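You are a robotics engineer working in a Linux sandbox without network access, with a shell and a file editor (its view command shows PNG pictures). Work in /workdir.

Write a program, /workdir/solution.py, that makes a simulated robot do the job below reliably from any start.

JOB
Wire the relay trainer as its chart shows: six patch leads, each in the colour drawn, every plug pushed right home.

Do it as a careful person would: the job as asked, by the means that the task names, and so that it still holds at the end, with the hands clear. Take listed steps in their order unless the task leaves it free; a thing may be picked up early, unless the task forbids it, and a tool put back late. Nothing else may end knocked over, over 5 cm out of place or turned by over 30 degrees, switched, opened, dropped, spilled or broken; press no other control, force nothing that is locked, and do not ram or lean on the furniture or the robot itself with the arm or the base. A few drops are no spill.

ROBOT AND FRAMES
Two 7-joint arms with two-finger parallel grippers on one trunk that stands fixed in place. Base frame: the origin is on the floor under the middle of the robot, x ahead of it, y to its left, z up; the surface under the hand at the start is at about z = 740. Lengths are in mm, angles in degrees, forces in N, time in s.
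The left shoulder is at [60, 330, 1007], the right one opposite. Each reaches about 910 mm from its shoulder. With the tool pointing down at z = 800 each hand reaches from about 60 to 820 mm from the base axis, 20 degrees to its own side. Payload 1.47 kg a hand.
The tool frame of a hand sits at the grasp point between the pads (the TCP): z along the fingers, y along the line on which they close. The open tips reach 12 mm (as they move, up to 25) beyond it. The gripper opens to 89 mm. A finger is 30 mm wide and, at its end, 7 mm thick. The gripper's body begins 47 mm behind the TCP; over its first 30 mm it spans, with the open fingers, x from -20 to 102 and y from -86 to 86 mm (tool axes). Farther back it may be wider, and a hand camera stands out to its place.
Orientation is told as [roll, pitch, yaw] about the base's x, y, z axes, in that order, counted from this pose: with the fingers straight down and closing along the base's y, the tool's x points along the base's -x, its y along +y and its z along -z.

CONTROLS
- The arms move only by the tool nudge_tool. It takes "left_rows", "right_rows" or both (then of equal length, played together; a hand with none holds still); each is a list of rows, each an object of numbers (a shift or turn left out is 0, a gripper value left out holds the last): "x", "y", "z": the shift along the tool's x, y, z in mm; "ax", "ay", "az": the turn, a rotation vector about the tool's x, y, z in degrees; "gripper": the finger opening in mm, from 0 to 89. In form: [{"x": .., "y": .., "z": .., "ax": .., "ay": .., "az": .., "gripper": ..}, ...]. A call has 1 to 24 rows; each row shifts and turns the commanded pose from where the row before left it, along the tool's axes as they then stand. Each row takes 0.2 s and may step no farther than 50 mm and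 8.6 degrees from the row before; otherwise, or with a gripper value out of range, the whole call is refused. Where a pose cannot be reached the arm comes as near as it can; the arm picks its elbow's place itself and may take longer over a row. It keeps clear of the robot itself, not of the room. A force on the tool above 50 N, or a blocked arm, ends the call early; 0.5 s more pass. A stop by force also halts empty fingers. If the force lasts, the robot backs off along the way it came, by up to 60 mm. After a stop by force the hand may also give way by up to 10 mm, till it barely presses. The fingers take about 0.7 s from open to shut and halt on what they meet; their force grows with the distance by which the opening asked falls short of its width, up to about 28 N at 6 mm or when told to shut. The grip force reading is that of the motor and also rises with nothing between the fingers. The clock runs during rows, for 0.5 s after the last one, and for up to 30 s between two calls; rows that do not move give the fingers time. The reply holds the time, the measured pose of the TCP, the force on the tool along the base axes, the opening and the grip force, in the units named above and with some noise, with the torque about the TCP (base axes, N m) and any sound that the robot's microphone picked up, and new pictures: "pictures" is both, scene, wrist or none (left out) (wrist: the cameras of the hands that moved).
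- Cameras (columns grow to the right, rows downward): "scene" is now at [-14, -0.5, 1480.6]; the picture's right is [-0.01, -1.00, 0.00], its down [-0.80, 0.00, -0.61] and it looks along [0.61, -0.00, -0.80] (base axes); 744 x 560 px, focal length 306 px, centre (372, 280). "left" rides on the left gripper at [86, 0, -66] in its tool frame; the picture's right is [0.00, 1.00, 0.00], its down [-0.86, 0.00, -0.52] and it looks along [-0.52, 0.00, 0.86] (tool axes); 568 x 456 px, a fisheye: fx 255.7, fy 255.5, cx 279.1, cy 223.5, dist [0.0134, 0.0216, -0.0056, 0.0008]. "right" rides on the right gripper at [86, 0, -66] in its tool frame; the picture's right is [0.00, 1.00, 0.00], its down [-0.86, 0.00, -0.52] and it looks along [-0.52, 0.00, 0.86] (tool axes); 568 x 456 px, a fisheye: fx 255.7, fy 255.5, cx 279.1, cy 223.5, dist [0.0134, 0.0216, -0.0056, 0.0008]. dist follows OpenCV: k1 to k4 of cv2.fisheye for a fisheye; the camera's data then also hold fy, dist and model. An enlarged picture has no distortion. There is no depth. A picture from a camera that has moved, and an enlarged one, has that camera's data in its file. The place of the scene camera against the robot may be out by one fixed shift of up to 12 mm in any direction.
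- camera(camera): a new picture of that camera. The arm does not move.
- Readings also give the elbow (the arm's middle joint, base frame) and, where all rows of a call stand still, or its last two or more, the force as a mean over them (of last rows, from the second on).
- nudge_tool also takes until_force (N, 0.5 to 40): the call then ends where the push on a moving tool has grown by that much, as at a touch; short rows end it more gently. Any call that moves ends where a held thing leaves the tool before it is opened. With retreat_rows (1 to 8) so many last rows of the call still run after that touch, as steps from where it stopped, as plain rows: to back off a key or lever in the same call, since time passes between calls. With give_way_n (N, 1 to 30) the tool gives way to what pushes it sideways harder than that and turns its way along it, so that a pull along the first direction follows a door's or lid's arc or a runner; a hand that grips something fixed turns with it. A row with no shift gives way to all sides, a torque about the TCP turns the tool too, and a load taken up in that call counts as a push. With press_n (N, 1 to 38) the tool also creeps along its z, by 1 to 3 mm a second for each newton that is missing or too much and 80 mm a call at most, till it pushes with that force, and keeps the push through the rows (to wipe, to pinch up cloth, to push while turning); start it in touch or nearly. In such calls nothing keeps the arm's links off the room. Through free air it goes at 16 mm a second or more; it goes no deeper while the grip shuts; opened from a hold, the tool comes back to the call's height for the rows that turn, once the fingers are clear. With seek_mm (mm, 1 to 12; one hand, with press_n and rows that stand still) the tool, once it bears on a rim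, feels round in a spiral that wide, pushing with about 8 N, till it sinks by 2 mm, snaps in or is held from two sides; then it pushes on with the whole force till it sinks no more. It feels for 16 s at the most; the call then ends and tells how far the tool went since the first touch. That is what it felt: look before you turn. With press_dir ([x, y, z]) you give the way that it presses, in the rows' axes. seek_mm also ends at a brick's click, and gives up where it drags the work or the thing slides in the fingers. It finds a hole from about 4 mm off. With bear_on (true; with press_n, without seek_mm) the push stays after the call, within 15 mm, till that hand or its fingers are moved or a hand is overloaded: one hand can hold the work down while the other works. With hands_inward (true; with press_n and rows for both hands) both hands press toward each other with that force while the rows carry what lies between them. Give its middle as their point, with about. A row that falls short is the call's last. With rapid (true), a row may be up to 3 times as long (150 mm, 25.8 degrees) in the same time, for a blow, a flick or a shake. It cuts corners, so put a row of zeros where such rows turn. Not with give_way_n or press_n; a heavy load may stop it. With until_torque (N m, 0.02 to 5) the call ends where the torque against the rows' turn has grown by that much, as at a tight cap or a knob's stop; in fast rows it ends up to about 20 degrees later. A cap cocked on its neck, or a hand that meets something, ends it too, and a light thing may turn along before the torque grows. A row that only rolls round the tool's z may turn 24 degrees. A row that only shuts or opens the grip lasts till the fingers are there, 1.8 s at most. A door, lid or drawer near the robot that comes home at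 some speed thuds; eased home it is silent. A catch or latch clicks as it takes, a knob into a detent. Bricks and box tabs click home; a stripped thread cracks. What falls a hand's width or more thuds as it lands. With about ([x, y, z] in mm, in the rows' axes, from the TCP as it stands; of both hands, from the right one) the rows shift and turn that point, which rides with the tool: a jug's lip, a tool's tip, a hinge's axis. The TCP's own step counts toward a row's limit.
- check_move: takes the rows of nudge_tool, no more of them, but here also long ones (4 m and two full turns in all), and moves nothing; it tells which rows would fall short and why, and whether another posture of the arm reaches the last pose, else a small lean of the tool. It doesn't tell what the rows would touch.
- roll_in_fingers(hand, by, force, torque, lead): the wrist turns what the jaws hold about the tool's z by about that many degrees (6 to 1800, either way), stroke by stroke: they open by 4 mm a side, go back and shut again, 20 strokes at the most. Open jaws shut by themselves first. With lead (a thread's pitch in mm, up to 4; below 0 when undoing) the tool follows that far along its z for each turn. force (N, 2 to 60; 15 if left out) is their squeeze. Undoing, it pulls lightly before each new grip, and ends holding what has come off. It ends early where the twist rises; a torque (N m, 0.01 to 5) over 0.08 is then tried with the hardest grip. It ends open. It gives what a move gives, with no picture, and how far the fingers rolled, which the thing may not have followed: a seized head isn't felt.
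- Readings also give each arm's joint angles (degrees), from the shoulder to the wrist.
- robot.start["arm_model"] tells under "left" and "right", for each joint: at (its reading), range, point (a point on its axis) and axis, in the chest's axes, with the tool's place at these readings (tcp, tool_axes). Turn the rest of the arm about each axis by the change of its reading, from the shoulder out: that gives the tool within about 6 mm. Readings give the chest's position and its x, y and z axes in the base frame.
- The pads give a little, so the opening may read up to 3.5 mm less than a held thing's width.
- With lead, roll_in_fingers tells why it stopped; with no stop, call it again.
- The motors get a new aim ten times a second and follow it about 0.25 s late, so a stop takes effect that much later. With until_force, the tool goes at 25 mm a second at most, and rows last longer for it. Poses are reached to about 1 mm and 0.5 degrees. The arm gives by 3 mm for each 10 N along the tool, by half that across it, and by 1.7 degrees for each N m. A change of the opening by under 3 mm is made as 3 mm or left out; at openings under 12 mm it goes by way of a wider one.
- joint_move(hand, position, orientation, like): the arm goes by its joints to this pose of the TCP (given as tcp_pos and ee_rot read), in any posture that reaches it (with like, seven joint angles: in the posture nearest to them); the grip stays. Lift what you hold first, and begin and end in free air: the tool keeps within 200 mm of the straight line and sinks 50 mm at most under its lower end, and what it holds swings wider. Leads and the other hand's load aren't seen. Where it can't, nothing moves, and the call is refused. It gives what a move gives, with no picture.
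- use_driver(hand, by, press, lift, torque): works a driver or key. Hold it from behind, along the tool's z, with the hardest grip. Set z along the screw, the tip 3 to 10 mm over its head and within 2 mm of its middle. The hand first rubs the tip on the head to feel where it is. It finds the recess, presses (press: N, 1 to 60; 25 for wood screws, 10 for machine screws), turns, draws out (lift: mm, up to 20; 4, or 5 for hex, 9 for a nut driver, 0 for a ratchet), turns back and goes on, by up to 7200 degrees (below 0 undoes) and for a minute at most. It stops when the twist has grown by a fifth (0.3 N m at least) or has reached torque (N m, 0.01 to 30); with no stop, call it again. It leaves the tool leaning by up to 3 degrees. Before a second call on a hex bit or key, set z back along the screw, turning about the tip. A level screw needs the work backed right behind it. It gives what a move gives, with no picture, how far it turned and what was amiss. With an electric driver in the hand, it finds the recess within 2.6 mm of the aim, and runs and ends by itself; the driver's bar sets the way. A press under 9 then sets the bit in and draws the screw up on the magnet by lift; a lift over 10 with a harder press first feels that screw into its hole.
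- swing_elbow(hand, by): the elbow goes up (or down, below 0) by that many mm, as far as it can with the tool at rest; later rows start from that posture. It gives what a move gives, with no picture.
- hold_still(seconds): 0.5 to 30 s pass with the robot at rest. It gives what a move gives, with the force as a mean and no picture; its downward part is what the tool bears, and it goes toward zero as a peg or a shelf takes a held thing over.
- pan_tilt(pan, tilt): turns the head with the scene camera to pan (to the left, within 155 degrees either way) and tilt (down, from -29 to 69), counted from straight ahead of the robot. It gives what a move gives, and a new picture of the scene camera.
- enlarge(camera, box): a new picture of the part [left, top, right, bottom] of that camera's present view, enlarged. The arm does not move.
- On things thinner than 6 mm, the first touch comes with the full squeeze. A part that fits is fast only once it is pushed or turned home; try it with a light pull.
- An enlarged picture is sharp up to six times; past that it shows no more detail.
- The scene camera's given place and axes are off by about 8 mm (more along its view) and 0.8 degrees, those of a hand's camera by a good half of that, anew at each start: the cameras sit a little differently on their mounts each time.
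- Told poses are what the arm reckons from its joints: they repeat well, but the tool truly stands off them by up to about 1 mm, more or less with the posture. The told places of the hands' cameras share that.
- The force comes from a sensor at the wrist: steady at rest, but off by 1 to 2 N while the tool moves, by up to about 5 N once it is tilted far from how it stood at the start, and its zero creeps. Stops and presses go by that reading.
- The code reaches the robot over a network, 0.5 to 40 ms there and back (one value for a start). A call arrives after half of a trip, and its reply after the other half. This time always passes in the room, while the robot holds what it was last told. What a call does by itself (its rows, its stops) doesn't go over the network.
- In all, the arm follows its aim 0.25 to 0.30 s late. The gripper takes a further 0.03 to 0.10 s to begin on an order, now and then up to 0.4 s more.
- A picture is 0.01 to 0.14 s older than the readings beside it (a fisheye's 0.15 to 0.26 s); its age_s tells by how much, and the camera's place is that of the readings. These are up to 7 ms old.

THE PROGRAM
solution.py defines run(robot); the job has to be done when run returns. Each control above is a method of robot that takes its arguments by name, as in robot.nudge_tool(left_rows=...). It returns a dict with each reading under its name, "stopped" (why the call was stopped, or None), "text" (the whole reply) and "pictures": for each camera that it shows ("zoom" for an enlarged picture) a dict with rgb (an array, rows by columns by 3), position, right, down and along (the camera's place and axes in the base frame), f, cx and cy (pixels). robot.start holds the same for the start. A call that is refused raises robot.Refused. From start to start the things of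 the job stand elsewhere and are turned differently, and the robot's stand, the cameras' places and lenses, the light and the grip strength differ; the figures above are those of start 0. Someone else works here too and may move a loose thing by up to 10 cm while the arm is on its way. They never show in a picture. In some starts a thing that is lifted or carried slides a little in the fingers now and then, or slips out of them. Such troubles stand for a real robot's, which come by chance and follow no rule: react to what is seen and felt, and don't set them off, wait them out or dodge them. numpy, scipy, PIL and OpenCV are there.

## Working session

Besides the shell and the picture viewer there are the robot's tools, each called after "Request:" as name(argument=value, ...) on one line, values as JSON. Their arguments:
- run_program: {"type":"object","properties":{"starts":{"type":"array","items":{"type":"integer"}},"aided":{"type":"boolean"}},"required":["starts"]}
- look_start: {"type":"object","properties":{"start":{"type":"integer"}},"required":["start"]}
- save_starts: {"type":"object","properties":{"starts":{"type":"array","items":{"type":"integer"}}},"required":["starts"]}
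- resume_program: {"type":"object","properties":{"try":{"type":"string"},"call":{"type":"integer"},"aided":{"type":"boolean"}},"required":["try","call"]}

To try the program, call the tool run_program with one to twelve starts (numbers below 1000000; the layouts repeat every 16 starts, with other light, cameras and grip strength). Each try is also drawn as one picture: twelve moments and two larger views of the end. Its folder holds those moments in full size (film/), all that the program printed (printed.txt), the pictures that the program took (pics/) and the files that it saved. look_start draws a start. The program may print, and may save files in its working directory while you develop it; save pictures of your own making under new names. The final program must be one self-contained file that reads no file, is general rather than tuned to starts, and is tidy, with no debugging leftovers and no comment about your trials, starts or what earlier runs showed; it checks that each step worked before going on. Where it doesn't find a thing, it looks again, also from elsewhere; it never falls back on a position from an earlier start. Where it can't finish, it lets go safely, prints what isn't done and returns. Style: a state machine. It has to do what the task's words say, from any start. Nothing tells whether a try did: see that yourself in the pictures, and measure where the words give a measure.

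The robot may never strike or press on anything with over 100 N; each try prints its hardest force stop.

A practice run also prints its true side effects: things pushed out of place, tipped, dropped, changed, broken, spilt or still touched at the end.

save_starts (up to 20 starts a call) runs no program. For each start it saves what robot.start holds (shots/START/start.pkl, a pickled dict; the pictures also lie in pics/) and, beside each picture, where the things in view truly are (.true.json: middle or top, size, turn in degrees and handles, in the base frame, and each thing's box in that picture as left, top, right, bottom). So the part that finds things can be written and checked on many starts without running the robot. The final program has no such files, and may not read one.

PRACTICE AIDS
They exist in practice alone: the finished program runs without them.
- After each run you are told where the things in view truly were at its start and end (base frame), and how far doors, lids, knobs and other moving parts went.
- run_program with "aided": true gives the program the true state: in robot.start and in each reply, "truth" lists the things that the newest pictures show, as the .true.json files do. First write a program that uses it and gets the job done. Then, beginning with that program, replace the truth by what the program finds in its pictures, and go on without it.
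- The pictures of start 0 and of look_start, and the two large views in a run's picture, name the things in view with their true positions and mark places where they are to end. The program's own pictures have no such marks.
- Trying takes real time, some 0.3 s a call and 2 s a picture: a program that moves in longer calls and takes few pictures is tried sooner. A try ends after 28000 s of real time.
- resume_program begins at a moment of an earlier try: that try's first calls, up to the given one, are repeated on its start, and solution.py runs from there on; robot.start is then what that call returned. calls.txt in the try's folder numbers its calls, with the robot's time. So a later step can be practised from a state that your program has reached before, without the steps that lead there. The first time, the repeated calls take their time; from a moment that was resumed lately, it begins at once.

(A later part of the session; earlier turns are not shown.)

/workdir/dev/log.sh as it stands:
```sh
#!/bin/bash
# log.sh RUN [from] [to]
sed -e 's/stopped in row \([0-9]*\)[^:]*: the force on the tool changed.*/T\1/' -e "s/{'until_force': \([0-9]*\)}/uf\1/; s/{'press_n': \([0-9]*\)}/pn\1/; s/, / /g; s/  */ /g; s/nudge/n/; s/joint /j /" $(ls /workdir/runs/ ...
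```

View /workdir/runs/029_start94/film.png

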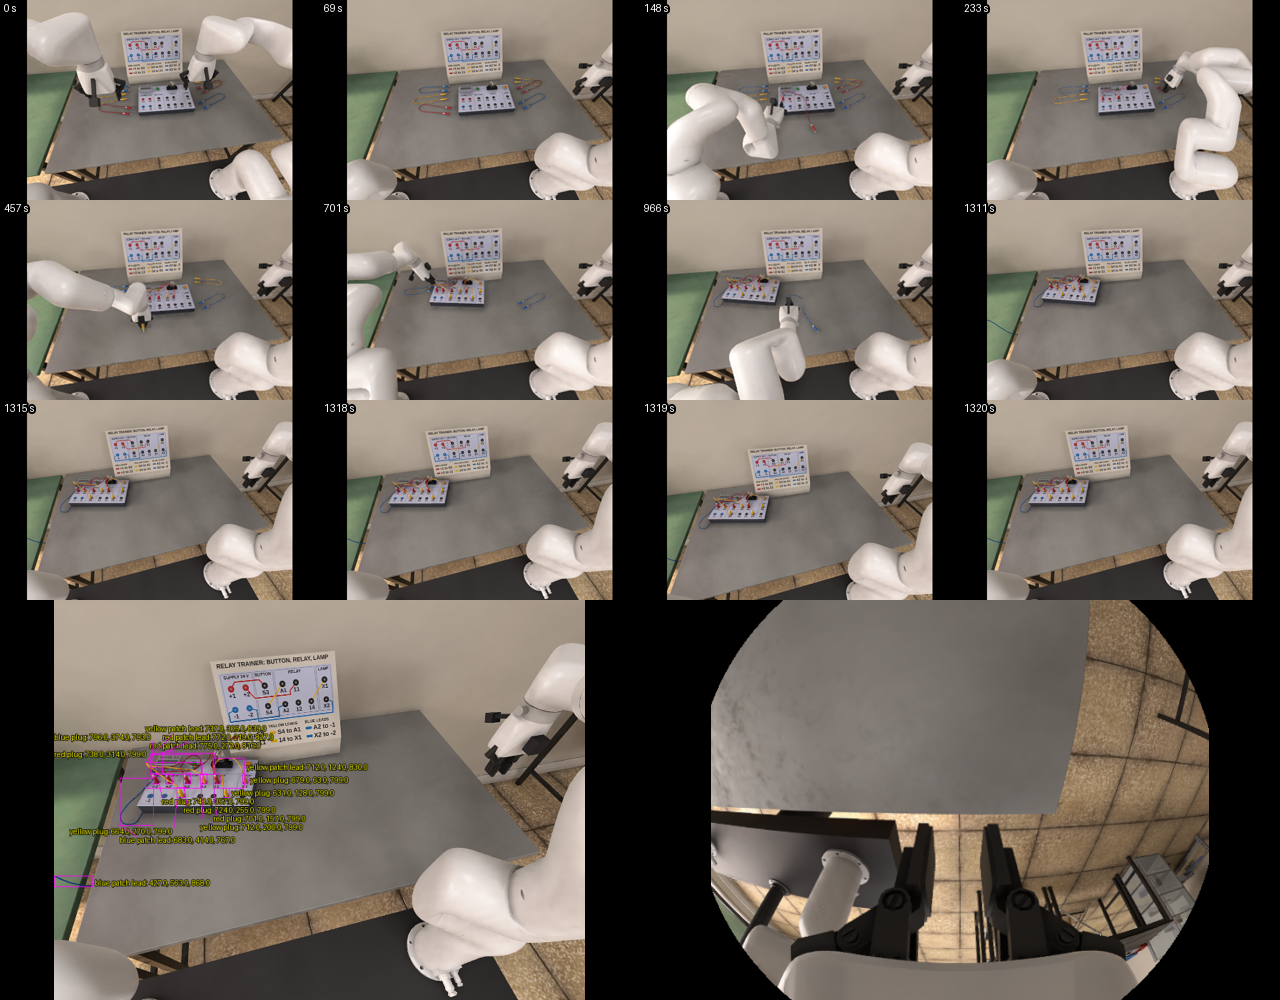

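```bash
cd /workdir; W=220 dev/log.sh 029_start94 395 500
```

```text
 #366 n l t642 [499.3 -233.2 808.4] F[-2.4 0.2 12.2] w12.8 d17.2 pn15 ['heard: snap'] 
> seat_plug 
 #367 n l t644 [499.3 -233.2 808.4] F[-1.3 -0.8 -0.1] w23.6 
 #368 n l t645 [507.4 -236.8 830.7] F[-1.2 -0.1 -1.0] w23.6 
 #369 n l t646 [509.0 -237.3 842.0] F[-1.3 -0.2 -1.1] w23.6 
 #370 n l t647 [509.2 -238.0 842.4] F[-1.6 -0.5 -0.7] w5.5 
 #371 n l t649 [509.8 -238.9 841.6] F[-2.0 -0.1 11.9] w5.5 pn12 
 #372 n l t651 [509.4 -238.5 841.4] F[-1.9 0.1 20.6] w5.5 pn22 
 #373 n l t652 [509.2 -238.2 836.0] F[-3.9 2.6 28.0] w6.0 pn30 
 #374 n l t654 [508.3 -238.0 835.1] F[-1.0 -1.6 36.9] w6.0 pn38 
 #375 n l t657 [508.5 -238.0 835.3] F[2.3 -4.5 23.0] w6.0 pn24 
 #376 n l t659 [508.1 -238.0 835.0] F[-2.0 0.4 30.0] w6.0 pn30 
 #377 n l t660 [507.3 -237.7 834.1] F[-0.2 -2.1 36.9] w6.0 pn38 
 #378 n l t662 [507.0 -237.6 834.0] F[1.0 -2.8 17.3] w6.0 pn16 
 #379 n l t664 [506.9 -237.5 834.1] F[-0.9 -1.1 3.4] w6.0 pn2 
 home 14 True bias [-0.2 -1.2 0. ]
> withdraw 
 #380 n l t666 [506.9 -237.5 834.1] F[-1.1 -0.4 -0.4] w24.0 
 #381 n l t670 [427.0 -195.5 839.0] F[-1.0 -0.4 -0.5] w24.0 uf5 
 #382 n l t673 [428.8 -195.6 899.6] F[-1.2 -0.6 -0.6] w24.0 uf5 
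> choose 
> reach_plug ('blue' '-1' 'mid[727.3 125.2 746.1] az-92 el0')
 #383 j l t676 [503.0 -112.9 914.9] F[-0.8 -0.1 -1.0] w24.0 [51 26 9 124 49 -36 5] 2 
 #384 j l t677 [578.5 -30.3 931.6] F[-1.1 -0.1 -0.8] w24.0 [24 17 16 121 46 -2 22] 3 
 #385 j l t679 [720.4 114.9 853.1] F[-8.0 -19.6 -0.1] w24.8 [9 51 4 63 20 65 90] 1 
 #386 j l t680 [720.0 115.2 852.0] F[-8.1 -19.3 -0.4] w24.8 [12 51 -1 63 25 66 88] 3 
 #387 j l t681 [721.0 116.2 851.6] F[-7.8 -18.5 -0.2] w24.8 [20 52 -16 62 36 69 84] 3 
 #388 j l t682 [720.4 119.2 852.1] F[-7.6 -18.7 -0.5] w24.8 [7 51 5 65 26 65 85] 0 
 #389 j l t683 [720.7 119.0 851.8] F[-7.6 -18.6 -0.3] w24.8 [10 51 -1 64 31 66 83] 2 
 #390 j l t684 [720.8 118.4 852.5] F[-6.5 -14.9 -0.5] w25.6 [10 46 4 73 21 56 103] 0 
 !! setback 0 a blue plug does not lie still
 Style(lean=20 roll=0 skew=15 flip=False) depth 6.5 over 0
> reach_plug ('blue' '-1' 'mid[731.8 147.3 746.1] az-90 el-0')
 #393 j l t690 [728.5 147.6 851.8] F[-4.1 -10.5 -0.8] w24.4 [8 50 1 64 22 64 90] 0 
 !! setback 1 a blue plug does not lie still
 Style(lean=20 roll=0 skew=0 flip=False) depth 6.5 over 0
> reach_plug ('blue' '-1' 'mid[738. 178.8 746.1] az-84 el-0')
 #396 j l t695 [733.0 178.6 851.7] F[-4.2 -9.9 -0.9] w24.8 [7 48 0 68 24 61 92] 0 
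 !! setback 2 a blue plug does not lie still
 Style(lean=20 roll=0 skew=0 flip=False) depth 6.5 over 0
> reach_plug ('blue' '-1' 'mid[741.1 208.9 746.1] az-81 el-0')
 #399 j l t701 [735.6 203.2 851.5] F[-5.2 -14.5 -0.4] w25.2 [5 47 0 69 24 61 91] 1 
 !! setback 3 a blue plug does not lie still
 Style(lean=20 roll=0 skew=0 flip=False) depth 6.5 over 0
> reach_plug ('blue' '-1' 'mid[742.9 235.6 746.1] az-80 el-0')
 #402 j l t706 [737.7 234.2 851.6] F[-4.1 -10.5 -0.3] w25.2 [3 47 -1 70 25 62 91] 1 
 !! setback 4 a blue plug does not lie still
 Style(lean=20 roll=0 skew=0 flip=False) depth 6.5 over 0
> reach_plug ('blue' '-1' 'mid[743.5 263.1 746.1] az-79 el-0')
 #405 j l t712 [737.2 251.6 850.8] F[-5.1 -19.8 -0.6] w25.6 [1 47 -1 70 26 62 89] 1 
 #406 j l t712 [737.9 254.1 850.9] F[-5.1 -18.2 -0.2] w25.2 [-2 47 4 70 21 61 91] 1 
 #407 j l t713 [737.7 254.3 850.7] F[-5.4 -18.6 -0.3] w25.2 [2 47 -4 70 27 62 88] 1 
 !! setback 5 a blue plug does not lie still
 Style(lean=20 roll=0 skew=0 flip=False) depth 6.5 over 0
> reach_plug ('blue' '-1' 'mid[742.6 276.4 746.1] az-79 el-0')
 #410 j l t719 [738.6 276.9 851.7] F[-3.0 -10.5 0.0] w24.8 [-1 47 -2 70 25 63 87] 1 
 !! setback 6 a blue plug does not lie still
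 Style(lean=20 roll=0 skew=0 flip=False) depth 6.5 over 0
> reach_plug ('blue' '-1' 'mid[741.6 302.3 746.1] az-77 el-0')
 #413 j l t724 [736.6 290.5 850.9] F[-4.4 -19.4 -0.6] w25.2 [-2 47 -2 70 26 63 87] 2 
 #414 j l t725 [737.2 296.6 851.0] F[-3.6 -15.4 -0.3] w24.8 [-6 46 4 71 21 62 90] 1 
 !! setback 7 a blue plug does not lie still
Put off: a blue plug does not lie still.
> put_off 
> choose 
> reach_plug ('blue' '-1' 'mid[780.9 313.5 746.1] az-85 el-0')
 #417 j l t731 [776.0 311.1 850.9] F[-6.4 -12.6 -0.2] w25.6 [-5 55 2 56 21 66 98] 2 
 !! setback 0 a blue plug does not lie still
 Style(lean=20 roll=0 skew=15 flip=False) depth 6.5 over 0
> reach_plug ('blue' '-1' 'mid[780.3 333.7 746.1] az-83 el-0')
 #420 j l t736 [772.3 331.0 852.2] F[-5.2 -12.4 -0.4] w24.8 [-9 53 4 60 20 63 81] 1 
 !! setback 1 a blue plug does not lie still
 Style(lean=20 roll=6 skew=0 flip=False) depth 4.6 over 0
> reach_plug ('blue' '-1' 'mid[780.5 353.1 746.1] az-80 el-0')
 #423 j l t742 [777.1 352.1 851.8] F[-4.3 -11.5 -0.8] w24.8 [-10 64 4 40 19 77 88] 2 
 !! setback 2 a blue plug does not lie still
 Style(lean=20 roll=0 skew=0 flip=False) depth 6.5 over 0
> reach_plug ('blue' '-1' 'mid[781.7 372.6 746.1] az-77 el-0')
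 #426 j l t747 [776.7 375.0 851.7] F[-4.6 -11.7 0.0] w25.2 [-14 64 6 42 23 76 85] 1 
 !! setback 3 a blue plug does not lie still
 Style(lean=26 roll=0 skew=0 flip=False) depth 6.5 over 0
> reach_plug ('blue' '-1' 'mid[784.9 388.9 746.1] az-72 el-0')
 #429 j l t755 [778.6 406.6 856.4] F[-1.0 0.7 -0.7] w24.0 [-25 62 19 48 21 70 -94] 3 
 !! setback 4 a blue plug does not lie still
 Style(lean=-36 roll=0 skew=0 flip=True) depth 2.4 over 0
> reach_plug ('blue' '-1' 'mid[790.6 404.5 746.1] az-65 el0')
 #432 j l t764 [785.9 414.2 852.4] F[-0.6 0.4 -0.7] w24.0 [-13 61 1 46 20 70 97] 1 
 Style(lean=20 roll=0 skew=0 flip=False) depth 6.5 over 0
> pinch_plug ('blue' '-1' 'mid[791.1 402.4 746.1] az-64 el-0')
 #435 n l t769 [785.7 412.2 797.4] F[-0.6 0.5 -0.5] w20.8 
 measure_lying_plug mid[792.1 402.6 746.1] az-64 el0 share 0.97
 #438 n l t773 [786.4 414.6 852.2] F[-0.5 0.6 -0.5] w20.8 
 !! setback 5 a blue plug cannot be picked up
> reach_plug ('blue' '-1' 'mid[792.1 402.6 746.1] az-64 el0')
 Style(lean=20 roll=0 skew=0 flip=False) depth 6.5 over 0
> pinch_cord ('blue' '-1' 'mid[792.1 402.6 746.1] az-64 el0')
 #439 j l t775 [690.3 411.9 908.8] F[-0.5 0.3 -0.6] w20.8 [-1 35 -4 79 -9 66 89] 1 
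 #442 j l t779 [663.9 405.8 889.0] F[-0.7 0.4 -0.8] w20.8 [-22 18 15 122 0 10 -9] 0 
 #445 j l t782 [712.3 378.3 904.8] F[-0.6 0.8 -0.6] w20.8 [-5 29 0 92 2 45 -5] 0 
 #448 j l t784 [744.2 508.6 918.1] F[-0.7 0.5 -0.5] w20.8 [-14 53 -1 46 2 77 -15] 1 
 !! setback 6 a blue plug cannot be got at
 #451 j l t791 [764.7 460.3 850.2] F[-0.4 0.4 -0.3] w20.8 [-14 63 4 39 2 77 -82] 0 
 #452 n l t792 [764.2 461.0 784.7] F[-0.5 0.5 -0.1] w20.8 
 #453 n l t794 [765.0 459.6 782.6] F[-0.6 0.9 -0.2] w20.8 
 #454 n l t796 [765.5 458.5 766.6] F[-0.7 0.9 0.2] w20.8 uf3 T7
 #455 n l t798 [765.4 458.5 767.8] F[-0.9 0.9 -0.3] w3.1 
```

```bash
cd /workdir/dev; wc -l src/*; cat src/7_job*
```

```text
   175 src/0_head.py
   221 src/1_view.py
   306 src/2_plugs.py
    78 src/3_chart.py
   175 src/4_arm.py
   116 src/5_hand.py
   347 src/6_plan.py
   693 src/7_job.py
  2111 total

# ---------------------------------------------------------------- the job

class Stuck(Exception):
    """What is being tried keeps failing."""


class Job:
    """The state machine. Each state is a method that returns the next state, or None at the end."""
    SETBACKS = 7  # so many are borne before a plug is put off,
    ROUNDS = 4    # and so often it is taken up

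    def __init__(self, robot):
        self.robot = robot
        self.hands = [Hand(robot, "left"), Hand(robot, "right")]
        self.bench = Bench()
        self.scene_error, self.scene_gains = np.zeros(6), np.ones(3)
        self.panel_map = None
        self.wiring = []
        self.hand = None       # the hand at work,
        self.plug = None       # the plug that it works on,
        self.sockets = []      # the sockets that this may go into,
        self.socket = None     # and the one chosen
        self.pinch = None
        self.held = None       # the plug's rod in the tool's frame while it is held
        self.heading = None    # the azimuth to which the fingers point at the socket
        self.target = None     # the mouth of the socket's bore,
        self.covered = False   # and whether a cord lies there
        self.setbacks = 0
        self.fumbles = 0       # failed tries since the plug was last laid anew

    def run(self):
        state = self.find_trainer
        while state:
            try:
                state = state()
            except (Stuck, self.robot.Refused) as reason:
                state = self.put_off if self.plug and state != self.put_off else None
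                print(f"{'Put off' if state else 'Not done'}: {reason}.")
        self.finish()

    def setback(self, what):
        self.setbacks += 1
        if self.setbacks > self.SETBACKS:
            raise Stuck(what)

    # ---- moving about

    def go(self, hand, joints, gently=False):
        """Take the arm to a posture, clear of everything, and a held plug no farther from its mate
        than need be. False where there is no way."""
        held, anchor, leashes = self.held if hand is self.hand else None, None, (np.inf, np.inf)
        if held:
            mate = self.plug.mate
            anchor = mate.rod.at(TAIL)
            need = max(distance(pose.out(held.at(TAIL)), anchor) for pose in (hand.pose, hand.arm.pose(joints)))
            leashes = (max(SLACK_SPAN - self.pinch.overhang, need + 15),
                       max(CORD_SPAN - self.pinch.overhang, need + 5) if mate.socket else np.inf)
        for margin, leash in (14, leashes[0]), (14, leashes[1]), (6, leashes[1]):
            relief = self.bench.relief(margin, arcs=margin > 10, without=[self.plug] if held else [])
            allowed = self.bench.clearance(hand, relief, margin / 2, held, anchor, leash)
            route = hand.arm.route(hand.joints, joints, allowed, stray=70 if held else 150)
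            if route and held and self.pinch.overhang:
                return self.draw_cord(route)
            if route:
                return hand.ease(route) if gently else hand.travel(route)
        return False

    def draw_cord(self, route):
        """Go this way with a pinched cord, but let go of it rather than drag anything."""
        if not self.hand.ease(route, until_force=6):
            self.let_go()
            raise Stuck(f"a {self.plug.colour} cord is caught")
        return True

    def let_go(self, lower=200):
        """Lower what is held until it touches, open the fingers and lift them clear."""
        if self.holding():
            self.hand.shift(-lower * UP, step=3, until_force=3)
        self.held = None
        self.hand.grip(26, wait=1)
        self.hand.shift(70 * UP)

    def go_to(self, hand, *poses, gently=False):
        """Take the tool to the most convenient of these poses that is in free air."""
        joints, index = hand.arm.postures(poses, hand.joints)
        if not len(joints):
            return False
        free = self.bench.clearance(hand, self.bench.relief(10, arcs=True), 5)(joints)
        costs = hand.arm.strain(joints) + trip(hand.joints, joints) + index / 16
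        return any(self.go(hand, posture, gently) for posture in joints[free][np.argsort(costs[free])[:6]])

    def park(self, hand):
        pose = Frame(np.array([380.0, hand.sign * 600, 1000]), tool_axes(0, 0))
        for _ in range(4):
            if hand.parked or self.go_to(hand, pose):
                hand.parked = True
                return
            hand.shift(60 * UP, until_force=10)
        raise Stuck(f"the {hand.side} arm cannot get out of the way")

    def take_turn(self, hand):
        for other in self.hands:
            if other is not hand:
                self.park(other)
        self.hand = hand

    def hands_for(self, point):
        """Both hands, the one on the point's side first."""
        y = point[1] - self.bench.panel.origin[1] / 2
        return sorted(self.hands, key=lambda hand: -hand.sign * y - 120 * (hand is self.hand))

    def go_over(self, point, aside):
        """Bring a hand's camera over a point and so far aside, or failing that nearer to the robot.
        False where neither hand gets there."""
        for back, hand in itertools.product((0, 90, 180), self.hands_for(point)):
            poses = self.bench.lookouts(point, aside - back * unit(point * [1, 1, 0]))
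            if len(hand.arm.postures(poses, hand.joints)[0]):
                self.take_turn(hand)
                if self.go_to(hand, *poses):
                    return True
        return False

    # ---- looking

    def scene(self, points=None):
        """A picture of the scene camera, enlarged round the points if there are any."""
        picture = self.robot.camera(camera="scene")["pictures"]["scene"]
        view = View(picture, np.eye(3), self.scene_error, self.scene_gains)
        return view if points is None else self.scene_zoom(view, points)

    def scene_zoom(self, view, points):
        picture = self.robot.enlarge(camera="scene", box=view.box_round(points, least=62))["pictures"]["zoom"]
        return View(picture, np.eye(3), self.scene_error, self.scene_gains)

    def track_panel(self, view):
        """Update the trainer's place from a view; gives how far it has moved, or None if unseen."""
        old = self.bench.panel
        new = self.panel_map.locate(view, old, 8)
        if new is None:
            new = self.panel_map.locate(view, old, 125)
            new = new and self.panel_map.locate(view, new, 8)
        if new is None:
            return None
        self.bench.panel = new
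        for plug in self.bench.plugs:
            if plug.socket:
                plug.rod = self.bench.seated(plug.socket)
        corners = [SOCKETS["+1"], SOCKETS["X2"]]
        return distance(new.out(corners), old.out(corners)).max()

    def update_plugs(self, rods):
        """Match rods that were seen to the loose plugs of the present colour. False where none
        was taken for the present plug."""
        plugs = self.bench.loose(self.plug.colour)
        options = list(rods) + [None] * len(plugs)

        def cost(plug, rod):
            return 300 ** 2 if rod is None else distance(plug.rod.middle, rod.middle) ** 2
        order = min(itertools.permutations(options, len(plugs)), key=lambda order: sum(map(cost, plugs, order)))
        for plug, rod in zip(plugs, order):
            if rod is not None and (plug is self.plug or plug.disturbed or cost(plug, rod) < 130 ** 2):
                plug.rod, plug.disturbed = rod, False
        return order[plugs.index(self.plug)] is not None

    def sees_plug(self, place):
        """Look with the hand's camera, and note where the trainer and the plugs round the place are."""
        view = self.hand.look()
        self.track_panel(view)
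        return self.update_plugs(self.bench.sight_plugs(view, self.plug.colour, place, (260, 260)))

    # ---- states: getting to know the bench

    def find_trainer(self):
        for hand in self.hands:
            self.park(hand)
        planes = [Frame(np.array([620, 0, NOMINAL_TABLE - TABLE_LEVEL]), turn(UP * yaw))
                  for yaw in range(-44, 45, 2)]
        for pan, tilt in (None, None), (0, 45), (20, 45), (-20, 45), (0, 32), (0, 58):
            if pan is not None:
                self.robot.pan_tilt(pan=pan, tilt=tilt)
            view = self.scene()
            score, panel = find_socket_field(view, planes, (250, 400))
            chart_score, chart = find_socket_field(view, list(chart_planes()), (90, 300))
            if min(score, chart_score) > 0.5:
                self.bench.panel, self.bench.chart = panel, chart
                return self.calibrate
        raise Stuck("the trainer and its chart are not to be seen")

    def calibrate(self):
        """Find each hand camera's error, and the panel's exact place, from views of the sockets."""
        bench, sightings = self.bench, []
        for hand in self.hands[::-1]:
            self.take_turn(hand)
            views = []
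            for (x, y, z), camera_side, pitch in CALIBRATION_POSES:
                pose = Frame(bench.panel.out([x, hand.sign * y, z]), tool_axes(hand.sign * camera_side, pitch))
                if self.go_to(hand, pose):
                    views.append(hand.look())
            error, panel, good = fit_panel(views, bench.panel, hand.error, move_panel=True)
            if len(good) < 3:
                self.setback("the sockets cannot be made out")
                return self.find_trainer
            hand.error, hand.gains, bench.panel = error, colour_gains(good), panel
            sightings += good
        bench.panel.origin[2] = np.mean([panel.origin[2] for _, panel in sightings])
        self.panel_map = PanelMap(sightings)
        return self.read_chart

    def read_chart(self):
        bench = self.bench
        self.park(self.hand)
        view = self.scene()
        close = self.scene_zoom(view, bench.block(TRAINER_BLOCKS[0]))
        error, _, good = fit_panel([close], bench.panel, self.scene_error, move_panel=False)
        if good:
            self.scene_error, self.scene_gains = error, colour_gains(good)
        _, rough = find_socket_field(view.corrected(self.scene_error), list(chart_planes()), (90, 300))
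        close = self.scene_zoom(view, rough.out(grid([-130, 40], [-205, 205])))
        _, bench.chart = find_socket_field(close, [
            Frame(rough.origin + [x, 0, 0], turn(UP * yaw) @ rough.axes)
            for x in range(-20, 21, 10) for yaw in range(-6, 7, 2)], (30, 30))
        flat = flatten_chart(close, bench.chart)
        self.wiring = flat and read_wiring(*flat)
        if not self.wiring:
            self.setback("the chart cannot be read")
            self.robot.pan_tilt(pan=float(azimuth_of(rough.origin)) + 5 * (self.setbacks % 3 - 1), tilt=42)
            return self.read_chart
        return self.find_leads

    def scene_plugs(self):
        """All loose plugs that the scene camera shows, by colour, and a view of the whole table."""
        bench, view = self.bench, self.scene()
        found = {colour: [] for colour in COLOURS}
        middle = bench.panel.out([-30, 0, TABLE_LEVEL])
        for side in (1, -1):
            centre, reach = middle + [0, side * 240, 0], (310, 290)
            close = self.scene_zoom(view, centre + grid([-reach[0], reach[0]], [-reach[1], reach[1]]) * 0.85)
            for colour, rods in found.items():
                found[colour] = distinct(rods + bench.sight_plugs(close, colour, centre, reach))
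        return found, view

    def find_leads(self):
        bench = self.bench
        found, view = self.scene_plugs()
        points, usable = bench.table_grid(view, bench.panel.origin, (420, 720))
        bench.plugs = []
        for colour, rods in found.items():
            wanted = sum(link[0] == colour for link in self.wiring)
            if len(rods) < 2 * wanted:
                self.setback(f"not all {colour} plugs are to be seen")
                self.robot.pan_tilt(pan=8 * (self.setbacks % 3 - 1), tilt=44 + 6 * (self.setbacks % 2))
                return self.find_leads
            costs = cord_distances(view, points, usable, colour, rods)
            order = min(itertools.permutations(range(len(rods)), 2 * wanted),
                        key=lambda order: costs[order[::2], order[1::2]].sum())
            for a, b in zip(order[::2], order[1::2]):
                first, second = Plug(colour, rods[a]), Plug(colour, rods[b])
                first.mate, second.mate = second, first
                bench.plugs += [first, second]
        return self.choose

    # ---- states: getting hold of a plug

    def open_tasks(self):
        """The plugs that may be next, as (rank, plug, sockets that it may go into). A lead is finished
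        before the next is begun. The back row comes first, since the hand reaches over the front row,
        and the middle of each row, since cords come to lie there."""
        bench, filled = self.bench, self.bench.filled()
        tasks = [((0,), plug.mate, [other]) for _, *ends in self.wiring for end, other in (ends, ends[::-1])
                 for plug in bench.plugs if plug.socket == end and other not in filled]
        for colour in COLOURS:
            links = [ends for own, *ends in self.wiring if own == colour and set(ends).isdisjoint(filled)]
            leads = [plug for plug in bench.loose(colour)
                     if not plug.mate.socket and tuple(plug.rod.middle) < tuple(plug.mate.rod.middle)]
            order = min(itertools.permutations(leads, len(links)),
                        key=lambda order: sum(distance(plug.rod.middle, bench.floor_of(end)) ** 2
                                              for plug, ends in zip(order, links) for end in ends))
            for lead, ends in zip(order, links):
                rank = (1, -sum(SOCKETS[end][0] for end in ends), min(abs(SOCKETS[end][1]) for end in ends))
                tasks += [((*rank, bench.crossed(plug)), plug, ends) for plug in (lead, lead.mate)]
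        return [task for task in tasks if task[1].put_off < self.ROUNDS]

    def choose(self):
        tasks = self.open_tasks()
        self.plug, self.setbacks, self.fumbles = None, 0, 0
        if not tasks or self.not_home() or any("pop" in hand.sounds for hand in self.hands):
            return self.inspect
        _, self.plug, self.sockets = min(tasks, key=lambda task: (task[1].put_off - bool(task[1].mate.socket), task[0]))
        self.socket = self.sockets[0]
        return self.find_plug if self.plug.disturbed else self.reach_plug

    def find_plug(self):
        """Look down on where the plug was, from outside the trainer at first and then from elsewhere."""
        place = self.plug.rod.middle
        outwards = azimuth_of(place - self.bench.panel.origin)
        aside = direction(outwards + 100 * self.setbacks) * min(30 + 15 * self.setbacks, 100)
< truncated lines 307-397 >
...self.pick_up(self.pinch)):
                return self.lay_aside
            self.hand.glide(self.pinch.hover)
        return self.find_plug

    def pick_up(self, pinch):
        """From the ready pose, feel down to the pinch, close and lift. False where nothing is held."""
        hand, self.pinch = self.hand, pinch
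        self.plug.disturbed = self.plug.mate.disturbed = True
        hand.glide(pinch.pose.shifted(-17 * pinch.inwards))
        hand.glide(pinch.pose.shifted(3 * pinch.inwards), step=3, until_force=3)
        short = (pinch.pose.origin - hand.pose.origin) @ pinch.inwards
        if short < 2.5:
            hand.grip(0, wait=2)
            if self.holding():
                self.held = Rod(pinch.held.tip + short * pinch.inwards @ pinch.pose.axes, pinch.held.axis)
                hand.shift(70 * UP, step=14)
                if self.holding():
                    return True
            self.held = None
            hand.grip(pinch.style.opening)
        return False

    def holding(self):
        least, most = (1.2, 7.5) if self.pinch.overhang else (10.5, 14.5)
        return least < self.hand.opening < most

    def lost_plug(self):
        """The plug has slipped out: open the fingers and look for it below."""
        hand, plug = self.hand, self.plug
        plug.rod = Rod.around(np.r_[hand.pose.origin[:2], self.bench.table + BODY_RADIUS], direction(0))
        if not plug.mate.socket and hand.pose.origin[2] > self.bench.table + HANG_HEIGHT / 2:
            plug.mate.rod = plug.rod
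        self.held = None
        hand.grip(24, wait=1)
        hand.shift(40 * UP, until_force=10)
        self.setback(f"a {plug.colour} plug keeps slipping away")
        return self.find_plug

    def set_down(self):
        """Put what is held on an open place, and let go. False where none can be reached."""
        bench, hand, plug, overhang = self.bench, self.hand, self.plug, self.pinch.overhang
        free = bench.relief(8, arcs=True, without=[plug])
        for rod in bench.resting_places(plug, plug.mate.socket or self.socket, self.held.out(hand.pose))[:150]:
            pose = lying_pose(self.held, Rod(rod.at(overhang), rod.axis))
            if (free.gap(pose.out(hand_points(30))).min() > 6 and free.gap(pose.out(finger_points(30))).min() > -3
                    and self.go_to(hand, pose.shifted(75 * UP))):
                break
        else:
            return False
        if self.holding():
            hand.glide(pose.shifted(14 * UP), step=16)
        plug.rod = rod
        self.let_go(lower=25)
        return True

    def lay_aside(self):
        """Put the plug where it can be taken in the way that plugging in needs."""
        if not self.set_down():
            raise Stuck(f"there is no room to take a {self.plug.colour} plug anew")
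        self.fumbles = 0
        self.setback(f"a {self.plug.colour} plug cannot be taken well")
        return self.find_plug

    def put_off(self):
        """Let go of the plug that makes trouble, and turn to the others."""
        if self.held and not self.set_down():
            self.let_go()
        self.plug.put_off += 1
        self.plug.disturbed = True
        return self.choose

    # ---- states: plugging in

    def hoist(self):
        """Lift the lead until it hangs free, and take it round to the open table in front of the trainer.
        Its other end lands there on the way to the socket, and is not dragged against the trainer."""
        bench, hand, plug = self.bench, self.hand, self.plug
        options = [(cost + more, socket, heading, landing) for socket, last in (self.sockets, self.sockets[::-1])
                   for cost, heading, _ in bench.approaches(hand, plug, self.held, socket)[:12]
                   for more, landing in bench.landings(hand, plug, socket, heading, last)]
        if not options:
            self.socket = min(self.sockets, key=lambda socket: distance(plug.rod.middle, bench.floor_of(socket)))
            return self.lay_aside
        _, self.socket, heading, landing = min(options, key=lambda option: option[0])
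        facing = heading + 35 * np.sign(landing.axis @ direction(heading + 90))
        for places in bench.hoist_way(plug.rod.at(TAIL), landing.tip):
            sides = [facing] if distance(places[0], landing.tip) < 1 else facing + np.array([0, -40, 40, -80, 80])
            self.go_to(hand, *bench.hanging_poses(places, sides), gently=True)
            if not self.holding():
                return self.lost_plug
        hand.glide(hand.pose.shifted(-40 * UP), hand.pose.shifted(-110 * UP - 50 * landing.axis), step=16)
        plug.mate.rod = landing
        return self.carry

    def carry(self):
        """Take the plug to where it hangs near its socket, with the socket in view."""
        bench, hand, plug = self.bench, self.hand, self.plug
        floor, mate = bench.floor_of(self.socket), plug.mate.rod.middle
        allowed = bench.clearance(hand, bench.relief(8, arcs=True, without=[plug]), 2, self.held)
        for _, self.heading, joints in bench.approaches(hand, plug, self.held, self.socket, trailing=mate)[:12]:
            across = direction(self.heading + 90)
            across *= np.sign(across @ (mate - floor))
            poses = [plumb_pose(self.held, self.heading, floor + 42 * across - 30 * direction(self.heading) + rise * UP)
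                     for rise in range(35, 110, 12)]
            postures, reached = hand.arm.solve(np.array([pose.origin for pose in poses]), poses[0].axes,
                                               [joints] * len(poses), rounds=10)
            postures = postures[reached & allowed(postures)]
            arrived = len(postures) and self.go(hand, postures[0])
            if not self.holding():
                return self.lost_plug
            if arrived:
                return self.aim
        return self.lay_aside

    def aim(self):
        """See where the socket is and how the plug sits in the fingers."""
        bench, hand = self.bench, self.hand
        view = hand.look()
        moved = self.track_panel(view)
        close = hand.zoom(self.held.out(hand.pose).rings([(-8, 16), (TAIL + 8, 16)]))
        held, share = measure_held_plug(close, self.plug.colour, hand.pose, self.held)
        if share < 0.5:
            self.setback("the plug cannot be made out between the fingers")
            return self.lay_aside
        turned, self.held = held.axis @ self.held.axis < 0.995, held
        if elevation_of(held.axis) < LEAST_LEAN:
            return self.lay_aside
        if turned or moved is not None and moved > 10:
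            self.setback("the plug or the trainer does not keep its place")
            return self.carry
        self.target, self.covered = bench.floor_of(self.socket) + hand.bias, bench.cord_at(view, self.socket)
        return self.start_plug

    def depth(self):
        """How far the held plug's tip is below the mouth of the bore."""
        return self.target[2] - self.held.out(self.hand.pose).tip[2]

    def plumb_over(self, along, across, rise):
        offset = along * direction(self.heading) + across * direction(self.heading + 90) + rise * UP
        return plumb_pose(self.held, self.heading, self.target + offset)

    def start_plug(self):
        """Touch the panel with the pin to learn its height, then feel for the bore and lower the pin
        into it, far enough for the plug to stand."""
        hand = self.hand
        hand.glide(self.plumb_over(-15, 0, max(-self.depth(), 10)), self.plumb_over(-15, 0, 8), step=12)
        hand.shift(-17 * UP, step=2, until_force=3)
        miss = self.depth() + PANEL_LEVEL - COLLAR_FLOOR
        if abs(miss) < 7.5:
            now = self.held.out(hand.pose)
            sight = now.tip - hand.pose.out(HAND_CAMERA)
            self.held = Rod(now.tip + sight * miss / sight[2], now.axis).into(hand.pose)
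            if self.covered:
                self.clear_socket()
            for along, across in PECKS:
                if not self.holding():
                    break
                hand.glide(hand.pose.shifted((self.depth() + 3.5) * UP), self.plumb_over(along, across, 3.5), step=10)
                hand.shift(-11 * UP, step=2, until_force=3)
                if self.depth() > 0.9 and self.sinks():
                    hand.bias += 0.6 * (self.held.out(hand.pose).tip - self.target) * [1, 1, 0]
                    return self.seat_plug
        if not self.holding():
            return self.lost_plug
        hand.shift(35 * UP, step=12)
        self.fumbles += 1
        self.setback(f"the bore of socket {self.socket} cannot be found")
        return self.carry if self.fumbles < 2 else self.lay_aside

    def clear_socket(self):
        """Push a cord off the socket: circle with the pin from the middle outwards, just over the collar."""
        hand, relief = self.hand, self.bench.relief(2, without=[self.plug])
        outline = np.concatenate([finger_points(13), hand_points(13)])
        centre, circle = self.plumb_over(0, 0, 1.8), []
        for azimuth in range(0, 391, 30):
            poses = [centre.shifted(radius * direction(azimuth)) for radius in (17, 13, 9)]
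            circle += [pose for pose in poses if relief.gap(pose.out(outline)).min() > 0][:1]
        hand.glide(hand.pose.shifted(9 * UP), centre.shifted(7 * UP), step=10)
        hand.glide(centre, *circle, centre, step=5, until_force=4)

    def sinks(self):
        """Press the held plug in, as far as the pinch bears it. False where the pin is not in the bore."""
        self.hand.press(9, rows=7)
        if 3.5 < self.depth() < 9.5:
            self.hand.press(15, rows=7)
        if 3.5 < self.depth() < 8.5:
            self.hand.rock(15)
        return self.depth() > 6 and self.holding()

    def seat_plug(self):
        """Let go, close the fingers on the sleeve above the plug's shoulder, and push it home."""
        hand, plug = self.hand, self.plug
        plug.socket, plug.rod = self.socket, self.bench.seated(self.socket)
        tip = self.held.out(hand.pose).tip if self.held else plug.rod.tip
        self.held = None
        for rise in 7, 10.5, 3.5:
            pose = plumb_pose(PUSHING_HOLD, self.heading, tip + rise * UP)
            hand.grip(24, wait=1)
            hand.glide(pose, step=12)
            hand.glide(pose)
            hand.grip(0, wait=1)
            if 4.5 < hand.opening < 10:
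                plug.home = self.push_home()
                break
        return self.withdraw

    def push_home(self):
        """Push harder by steps, rock the plug if it sticks, and ease off so that the arm does not spring
        down as the fingers open. False where it neither snaps in nor is home already."""
        hand, heard = self.hand, len(self.hand.sounds)
        hand.press(12, 22, 30, 38)
        if "snap" not in hand.sounds[heard:]:
            hand.rock(24)
            hand.press(30, 38)
        proud = (PUSHING_HOLD.out(hand.pose).tip - self.plug.rod.tip)[2]
        hand.press(16, 2)
        return "snap" in hand.sounds[heard:] or -4 < proud < 2.2

    def withdraw(self):
        """Take the open fingers away. Where a cord catches on them, give way to it and try otherwise."""
        hand, start = self.hand, self.hand.pose
        for drop, opening, force in WAYS_OUT:
            lowered, back, above = way_out(start, drop)
            hand.grip(opening, wait=2)
            if hand.glide(lowered, back, step=15, until_force=force):
                if hand.glide(above, step=15, until_force=force):
                    return self.choose
                hand.glide(back)
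            hand.glide(lowered, step=15, until_force=force)
        self.plug, hand.parked = None, True  # to move on would drag the trainer along
        raise Stuck(f"a cord holds the fingers of the {hand.side} hand")

    # ---- states: checking

    def not_home(self):
        return [plug for plug in self.bench.plugs if plug.socket and not plug.home and plug.put_off < self.ROUNDS]

    def inspect(self):
        """Look at all plugs in their sockets. One that is out is done anew, one that is proud pushed again."""
        bench = self.bench
        for hand in self.hands:
            self.park(hand)
            hand.sounds = ""
        view = self.scene(bench.block(TRAINER_BLOCKS[0]) + 20 * UP)
        moved = self.track_panel(view)
        if moved is None or moved > 15:
            self.setback("the wiring cannot be checked")
            self.robot.pan_tilt(pan=float(azimuth_of(bench.panel.origin)), tilt=44 + 6 * (self.setbacks % 2))
            return self.inspect
        seen = {plug: measure_standing_plug(view, plug.colour, plug.rod) for plug in bench.plugs if plug.socket}
        usual = np.median([rise for rise, _ in seen.values() if np.isfinite(rise)] or [0])
        for plug, (rise, there) in seen.items():
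            if not there:
                plug.rod = Rod.around(np.r_[plug.rod.tip[:2], bench.table + BODY_RADIUS], direction(0))
                plug.socket, plug.home, plug.disturbed = None, False, True
                plug.put_off += 1
            elif rise > usual + 1.4:
                plug.home = False
        if self.not_home():
            self.plug = self.not_home()[0]
            return self.return_to_plug
        return self.choose if self.open_tasks() else None

    def return_to_plug(self):
        """Bring the open fingers round the sleeve of a plug that stands in its socket."""
        plug, self.socket = self.plug, self.plug.socket
        plug.put_off += 1

        def way_in():
            pose = plumb_pose(PUSHING_HOLD, self.heading, plug.rod.tip + 2 * UP)
            return way_out(pose, 8)[::-1]

        options = [(cost, hand, heading) for hand in self.hands
                   for cost, heading, _ in self.bench.approaches(hand, plug, PUSHING_HOLD, plug.socket)[:6]]
        for _, hand, self.heading in sorted(options, key=lambda option: option[0]):
            self.take_turn(hand)
            if self.go_to(hand, way_in()[0]):
                self.track_panel(hand.look())
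                if hand.glide(*way_in(), step=10, opening=24, until_force=8):
                    return self.seat_plug
                hand.glide(*way_out(hand.pose, 0), step=15, until_force=8)
                break
        return self.choose

    # ---- the end

    def finish(self):
        """Clear the hands, and tell what is left undone."""
        if self.held:
            self.let_go()
        for hand in self.hands:
            try:
                self.park(hand)
            except Stuck as reason:
                print(f"Not done: {reason}.")
        done = {plug.socket for plug in self.bench.plugs if plug.home}
        if not self.wiring:
            print("Not done: no lead is plugged in.")
        for colour, *ends in self.wiring or []:
            if not done.issuperset(ends):
                print(f"Not done: the {colour} lead from {ends[0]} to {ends[1]}.")


def run(robot):
    Job(robot).run()
```

```bash
cd /workdir/dev; sed -n 300,402p src/7_job.py; cat src/5_hand.py
```

```text
        self.setback(f"a {self.plug.colour} plug is not to be found")
        return self.search_plug

    def search_plug(self):
        """Look over the whole table with the scene camera, and then all round the trainer with the hands'."""
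        for hand in self.hands:
            self.park(hand)
        found, _ = self.scene_plugs()
        if self.setbacks % 2 and self.update_plugs(found[self.plug.colour]):
            return self.find_plug
        places = self.bench.panel.out(lattice((-200, 0, 190), (-260, 0, 260), [TABLE_LEVEL]))
        for place in sorted(places, key=lambda place: distance(place, self.plug.rod.middle)):
            if self.go_over(place, 40 * direction(70 * self.setbacks)) and self.sees_plug(place):
                return self.reach_plug
        return self.find_plug

    def hover_over(self, ways):
        """Bring a hand over the best pinch that it can get to, with a view to the socket.
        `ways` lists the pinches for a hand."""
        options = []
        for hand in self.hands:
            onwards = min([20] + [way[0] for socket in self.sockets
                                  for way in self.bench.approaches(hand, self.plug, USUAL_HOLD, socket)[:1]])
            options += [(cost + onwards, hand, pinch, joints) for cost, pinch, joints in ways(hand)[:8]]
        for _, hand, pinch, joints in sorted(options, key=lambda option: option[0]):
            self.take_turn(hand)
            if self.go(hand, joints):
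                self.pinch = pinch
                return True
        return False

    def reach_plug(self):
        """Bring a hand over the plug, and see from there that it lies where it was thought to."""
        plug, expected = self.plug, self.plug.rod
        if self.fumbles >= 3 or not self.hover_over(lambda hand: self.bench.pinches(hand, plug, expected, STYLES)):
            return self.pinch_cord
        self.sees_plug(expected.middle)
        if distance(plug.rod.middle, expected.middle) > 12 or plug.rod.axis @ unit(expected.axis * [1, 1, 0]) < 0.94:
            self.setback(f"a {plug.colour} plug does not lie still")
            return self.reach_plug
        return self.pinch_plug

    def pinch_plug(self):
        """Measure the plug from close by and pick it up."""
        hand, plug, style = self.hand, self.plug, self.pinch.style
        far, relief, again = hand.last_look[0], self.bench.relief(1.5, without=[plug]), self.find_plug
        ready = make_pinch(plug.rod, style, relief).ready
        if hand.glide(ready.shifted(25 * UP), ready, step=18, opening=style.opening):
            close = hand.zoom(plug.rod.rings([(-15, 25), (TAIL + 15, 25)]))
            rod, share = measure_lying_plug(far, close, plug.colour, plug.rod)
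            if share > 0.5:
                plug.rod, pinch = rod, make_pinch(rod, style, relief)
                if not pinch.deep_enough:
                    again = self.reach_plug
                elif self.pick_up(pinch):
                    onwards = self.carry if plug.mate.socket else self.hoist
                    return onwards if style.fit_to_plug_in else self.lay_aside
        hand.glide(self.pinch.hover)
        self.fumbles += 1
        self.setback(f"a {plug.colour} plug cannot be picked up")
        return again

    def pinch_cord(self):
        """Where the fingers cannot get at the plug, take its cord, as seen from several sides."""
        bench, plug, views = self.bench, self.plug, []
        outwards = azimuth_of(plug.rod.middle - bench.panel.origin)
        for bearing in -60, 0, 60, 180:
            if self.go_over(plug.rod.at(90), 80 * direction(outwards + bearing + 25 * self.setbacks)):
                views.append(self.hand.look())
        self.fumbles = 0
        self.setback(f"a {plug.colour} plug cannot be got at")
        if len(views) < 3:
            return self.find_plug
        path, seen = trace_cord(views, plug.colour, plug.rod)

        def ways(hand):
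            options = []
            for at in range(5, len(path) - 2, 3):
                if seen[at - 2:at + 3].min() >= 3 and (not options or at < 18):
                    stretch = Rod.around(path[at - 1:at + 2].mean(0), unit(path[at - 2] - path[at + 2]))
                    for cost, pinch, joints in bench.pinches(hand, plug, stretch, CORD_STYLES):
                        pinch.overhang = distance(path[1:at + 1], path[:at]).sum() + TAIL - BODY_MIDDLE
                        options.append((cost - 10 + at / 4 - pinch.depth / 2, pinch, joints))
            return sorted(options, key=lambda option: option[0])

        if self.hover_over(ways):
            ready = self.pinch.ready
            if (self.hand.glide(ready.shifted(25 * UP), ready, step=18, opening=self.pinch.style.opening)
                    and self.pick_up(self.pinch)):
                return self.lay_aside
            self.hand.glide(self.pinch.hover)
        return self.find_plug

    def pick_up(self, pinch):
        """From the ready pose, feel down to the pinch, close and lift. False where nothing is held."""
        hand, self.pinch = self.hand, pinch
        self.plug.disturbed = self.plug.mate.disturbed = True
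        hand.glide(pinch.pose.shifted(-17 * pinch.inwards))
        hand.glide(pinch.pose.shifted(3 * pinch.inwards), step=3, until_force=3)
        short = (pinch.pose.origin - hand.pose.origin) @ pinch.inwards
        if short < 2.5:
            hand.grip(0, wait=2)
            if self.holding():

# ---------------------------------------------------------------- one hand of the robot

class Hand:
    """Moves, readings and pictures of one hand."""

    def __init__(self, robot, side):
        self.robot, self.side = robot, side
        self.arm = Arm(robot.start, side)
        self.sign = self.arm.sign
        self.reply = robot.start
        self.error, self.gains = np.zeros(6), np.ones(3)
        self.parked = False
        self.last_look = None
        self.bias = np.zeros(3)  # where the bores were felt, against where they were seen
        self.sounds = ""

    def move(self, control, **arguments):
        """Call a control that moves this hand; False where it was stopped."""
        self.parked = False
        self.reply = control(**arguments)
        self.sounds += "".join(line for line in self.reply["text"].split("\n") if line.startswith("heard"))
        return not self.reply["stopped"]

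    def reading(self, name):
        return np.array(self.reply[f"{self.side}_{name}"], float)

    @property
    def pose(self):
        turned = Rotation.from_euler("xyz", self.reading("ee_rot"), degrees=True).as_matrix()
        return Frame(self.reading("tcp_pos"), turned @ TOOL_DOWN)

    @property
    def joints(self):
        return self.reading("joint angles")

    @property
    def opening(self):
        return float(self.reading("gripper_width"))

    def nudge(self, rows, **options):
        return all(self.move(self.robot.nudge_tool, **{f"{self.side}_rows": rows[first:first + 24]}, **options)
                   for first in range(0, len(rows), 24))

    def glide(self, *targets, step=25.0, opening=None, **options):
        """Move the tool in straight lines through these poses; False where it was stopped."""
        rows, pose = [], self.pose
        for target in targets:
            shift, spin = target.origin - pose.origin, turn_of(pose.axes.T @ target.axes)
            count = int(np.ceil(max(np.linalg.norm(shift) / step, np.linalg.norm(spin) / 6, 1)))
            for done in range(count):
                values = np.r_[shift @ pose.axes @ turn(spin * done / count), spin] / count
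                rows.append(dict(zip(("x", "y", "z", "ax", "ay", "az"), map(float, values))))
            pose = target
        if opening is not None:
            rows[0]["gripper"] = float(opening)
        return self.nudge(rows, **options)

    def shift(self, by, **options):
        return self.glide(self.pose.shifted(by), **options)

    def grip(self, opening, wait=0):
        self.nudge([{"gripper": float(opening)}] + [{}] * wait)

    def press(self, *forces, rows=6):
        """Push straight down with these forces in turn, giving way sideways."""
        for force in forces:
            self.nudge([{}] * rows, press_n=force, press_dir=(-UP @ self.pose.axes).tolist(), give_way_n=1)

    def rock(self, force):
        """Push straight down with this force while circling a little."""
        axes = self.pose.axes
        steps = np.diff([np.zeros(3), *(1.5 * direction(90 * row) for row in range(9)), np.zeros(3)], axis=0) @ axes
        self.nudge([dict(zip("xyz", map(float, step))) for step in steps],
                   press_n=force, press_dir=(-UP @ axes).tolist())

    def ease(self, route, **options):
        """Go through these postures by rows that start and end gently. False where it was stopped."""
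        postures = np.array([self.joints, *route])
        stages = len(route) * (1 - np.cos(np.linspace(0, np.pi, 22)[1:])) / 2
        joints = [np.interp(stages, range(len(postures)), angles) for angles in postures.T]
        return self.glide(*map(self.arm.pose, np.transpose(joints)), step=45, **options)

    def travel(self, route):
        """Go through these postures by the joints, or by rows where that is refused. False where it
        was stopped."""
        for joints in route:
            pose = self.arm.pose(joints)
            angles = Rotation.from_matrix(pose.axes @ TOOL_DOWN).as_euler("xyz", degrees=True)
            try:
                free = self.move(self.robot.joint_move, hand=self.side, position=pose.origin.tolist(),
                                 orientation=angles.tolist(), like=joints.tolist())
            except self.robot.Refused:
                free = self.glide(*map(self.arm.pose, np.linspace(self.joints, joints, 9)[1:]))
            if not free or distance(self.pose.origin, pose.origin) > 20:
                return False
        return True

    def settle(self):
        self.move(self.robot.hold_still, seconds=0.5)

    def look(self):
        self.settle()
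        picture = self.robot.camera(camera=self.side)["pictures"][self.side]
        view = View(picture, self.pose.axes, self.error, self.gains)
        self.last_look = (view, self.pose)
        return view

    def zoom(self, points):
        """An enlarged picture that holds these points."""
        self.settle()
        view, pose = self.last_look
        box = view.box_round(pose.out(self.pose.into(points)))
        picture = self.robot.enlarge(camera=self.side, box=box)["pictures"]["zoom"]
        return View(picture, self.pose.axes, self.error, self.gains)
```

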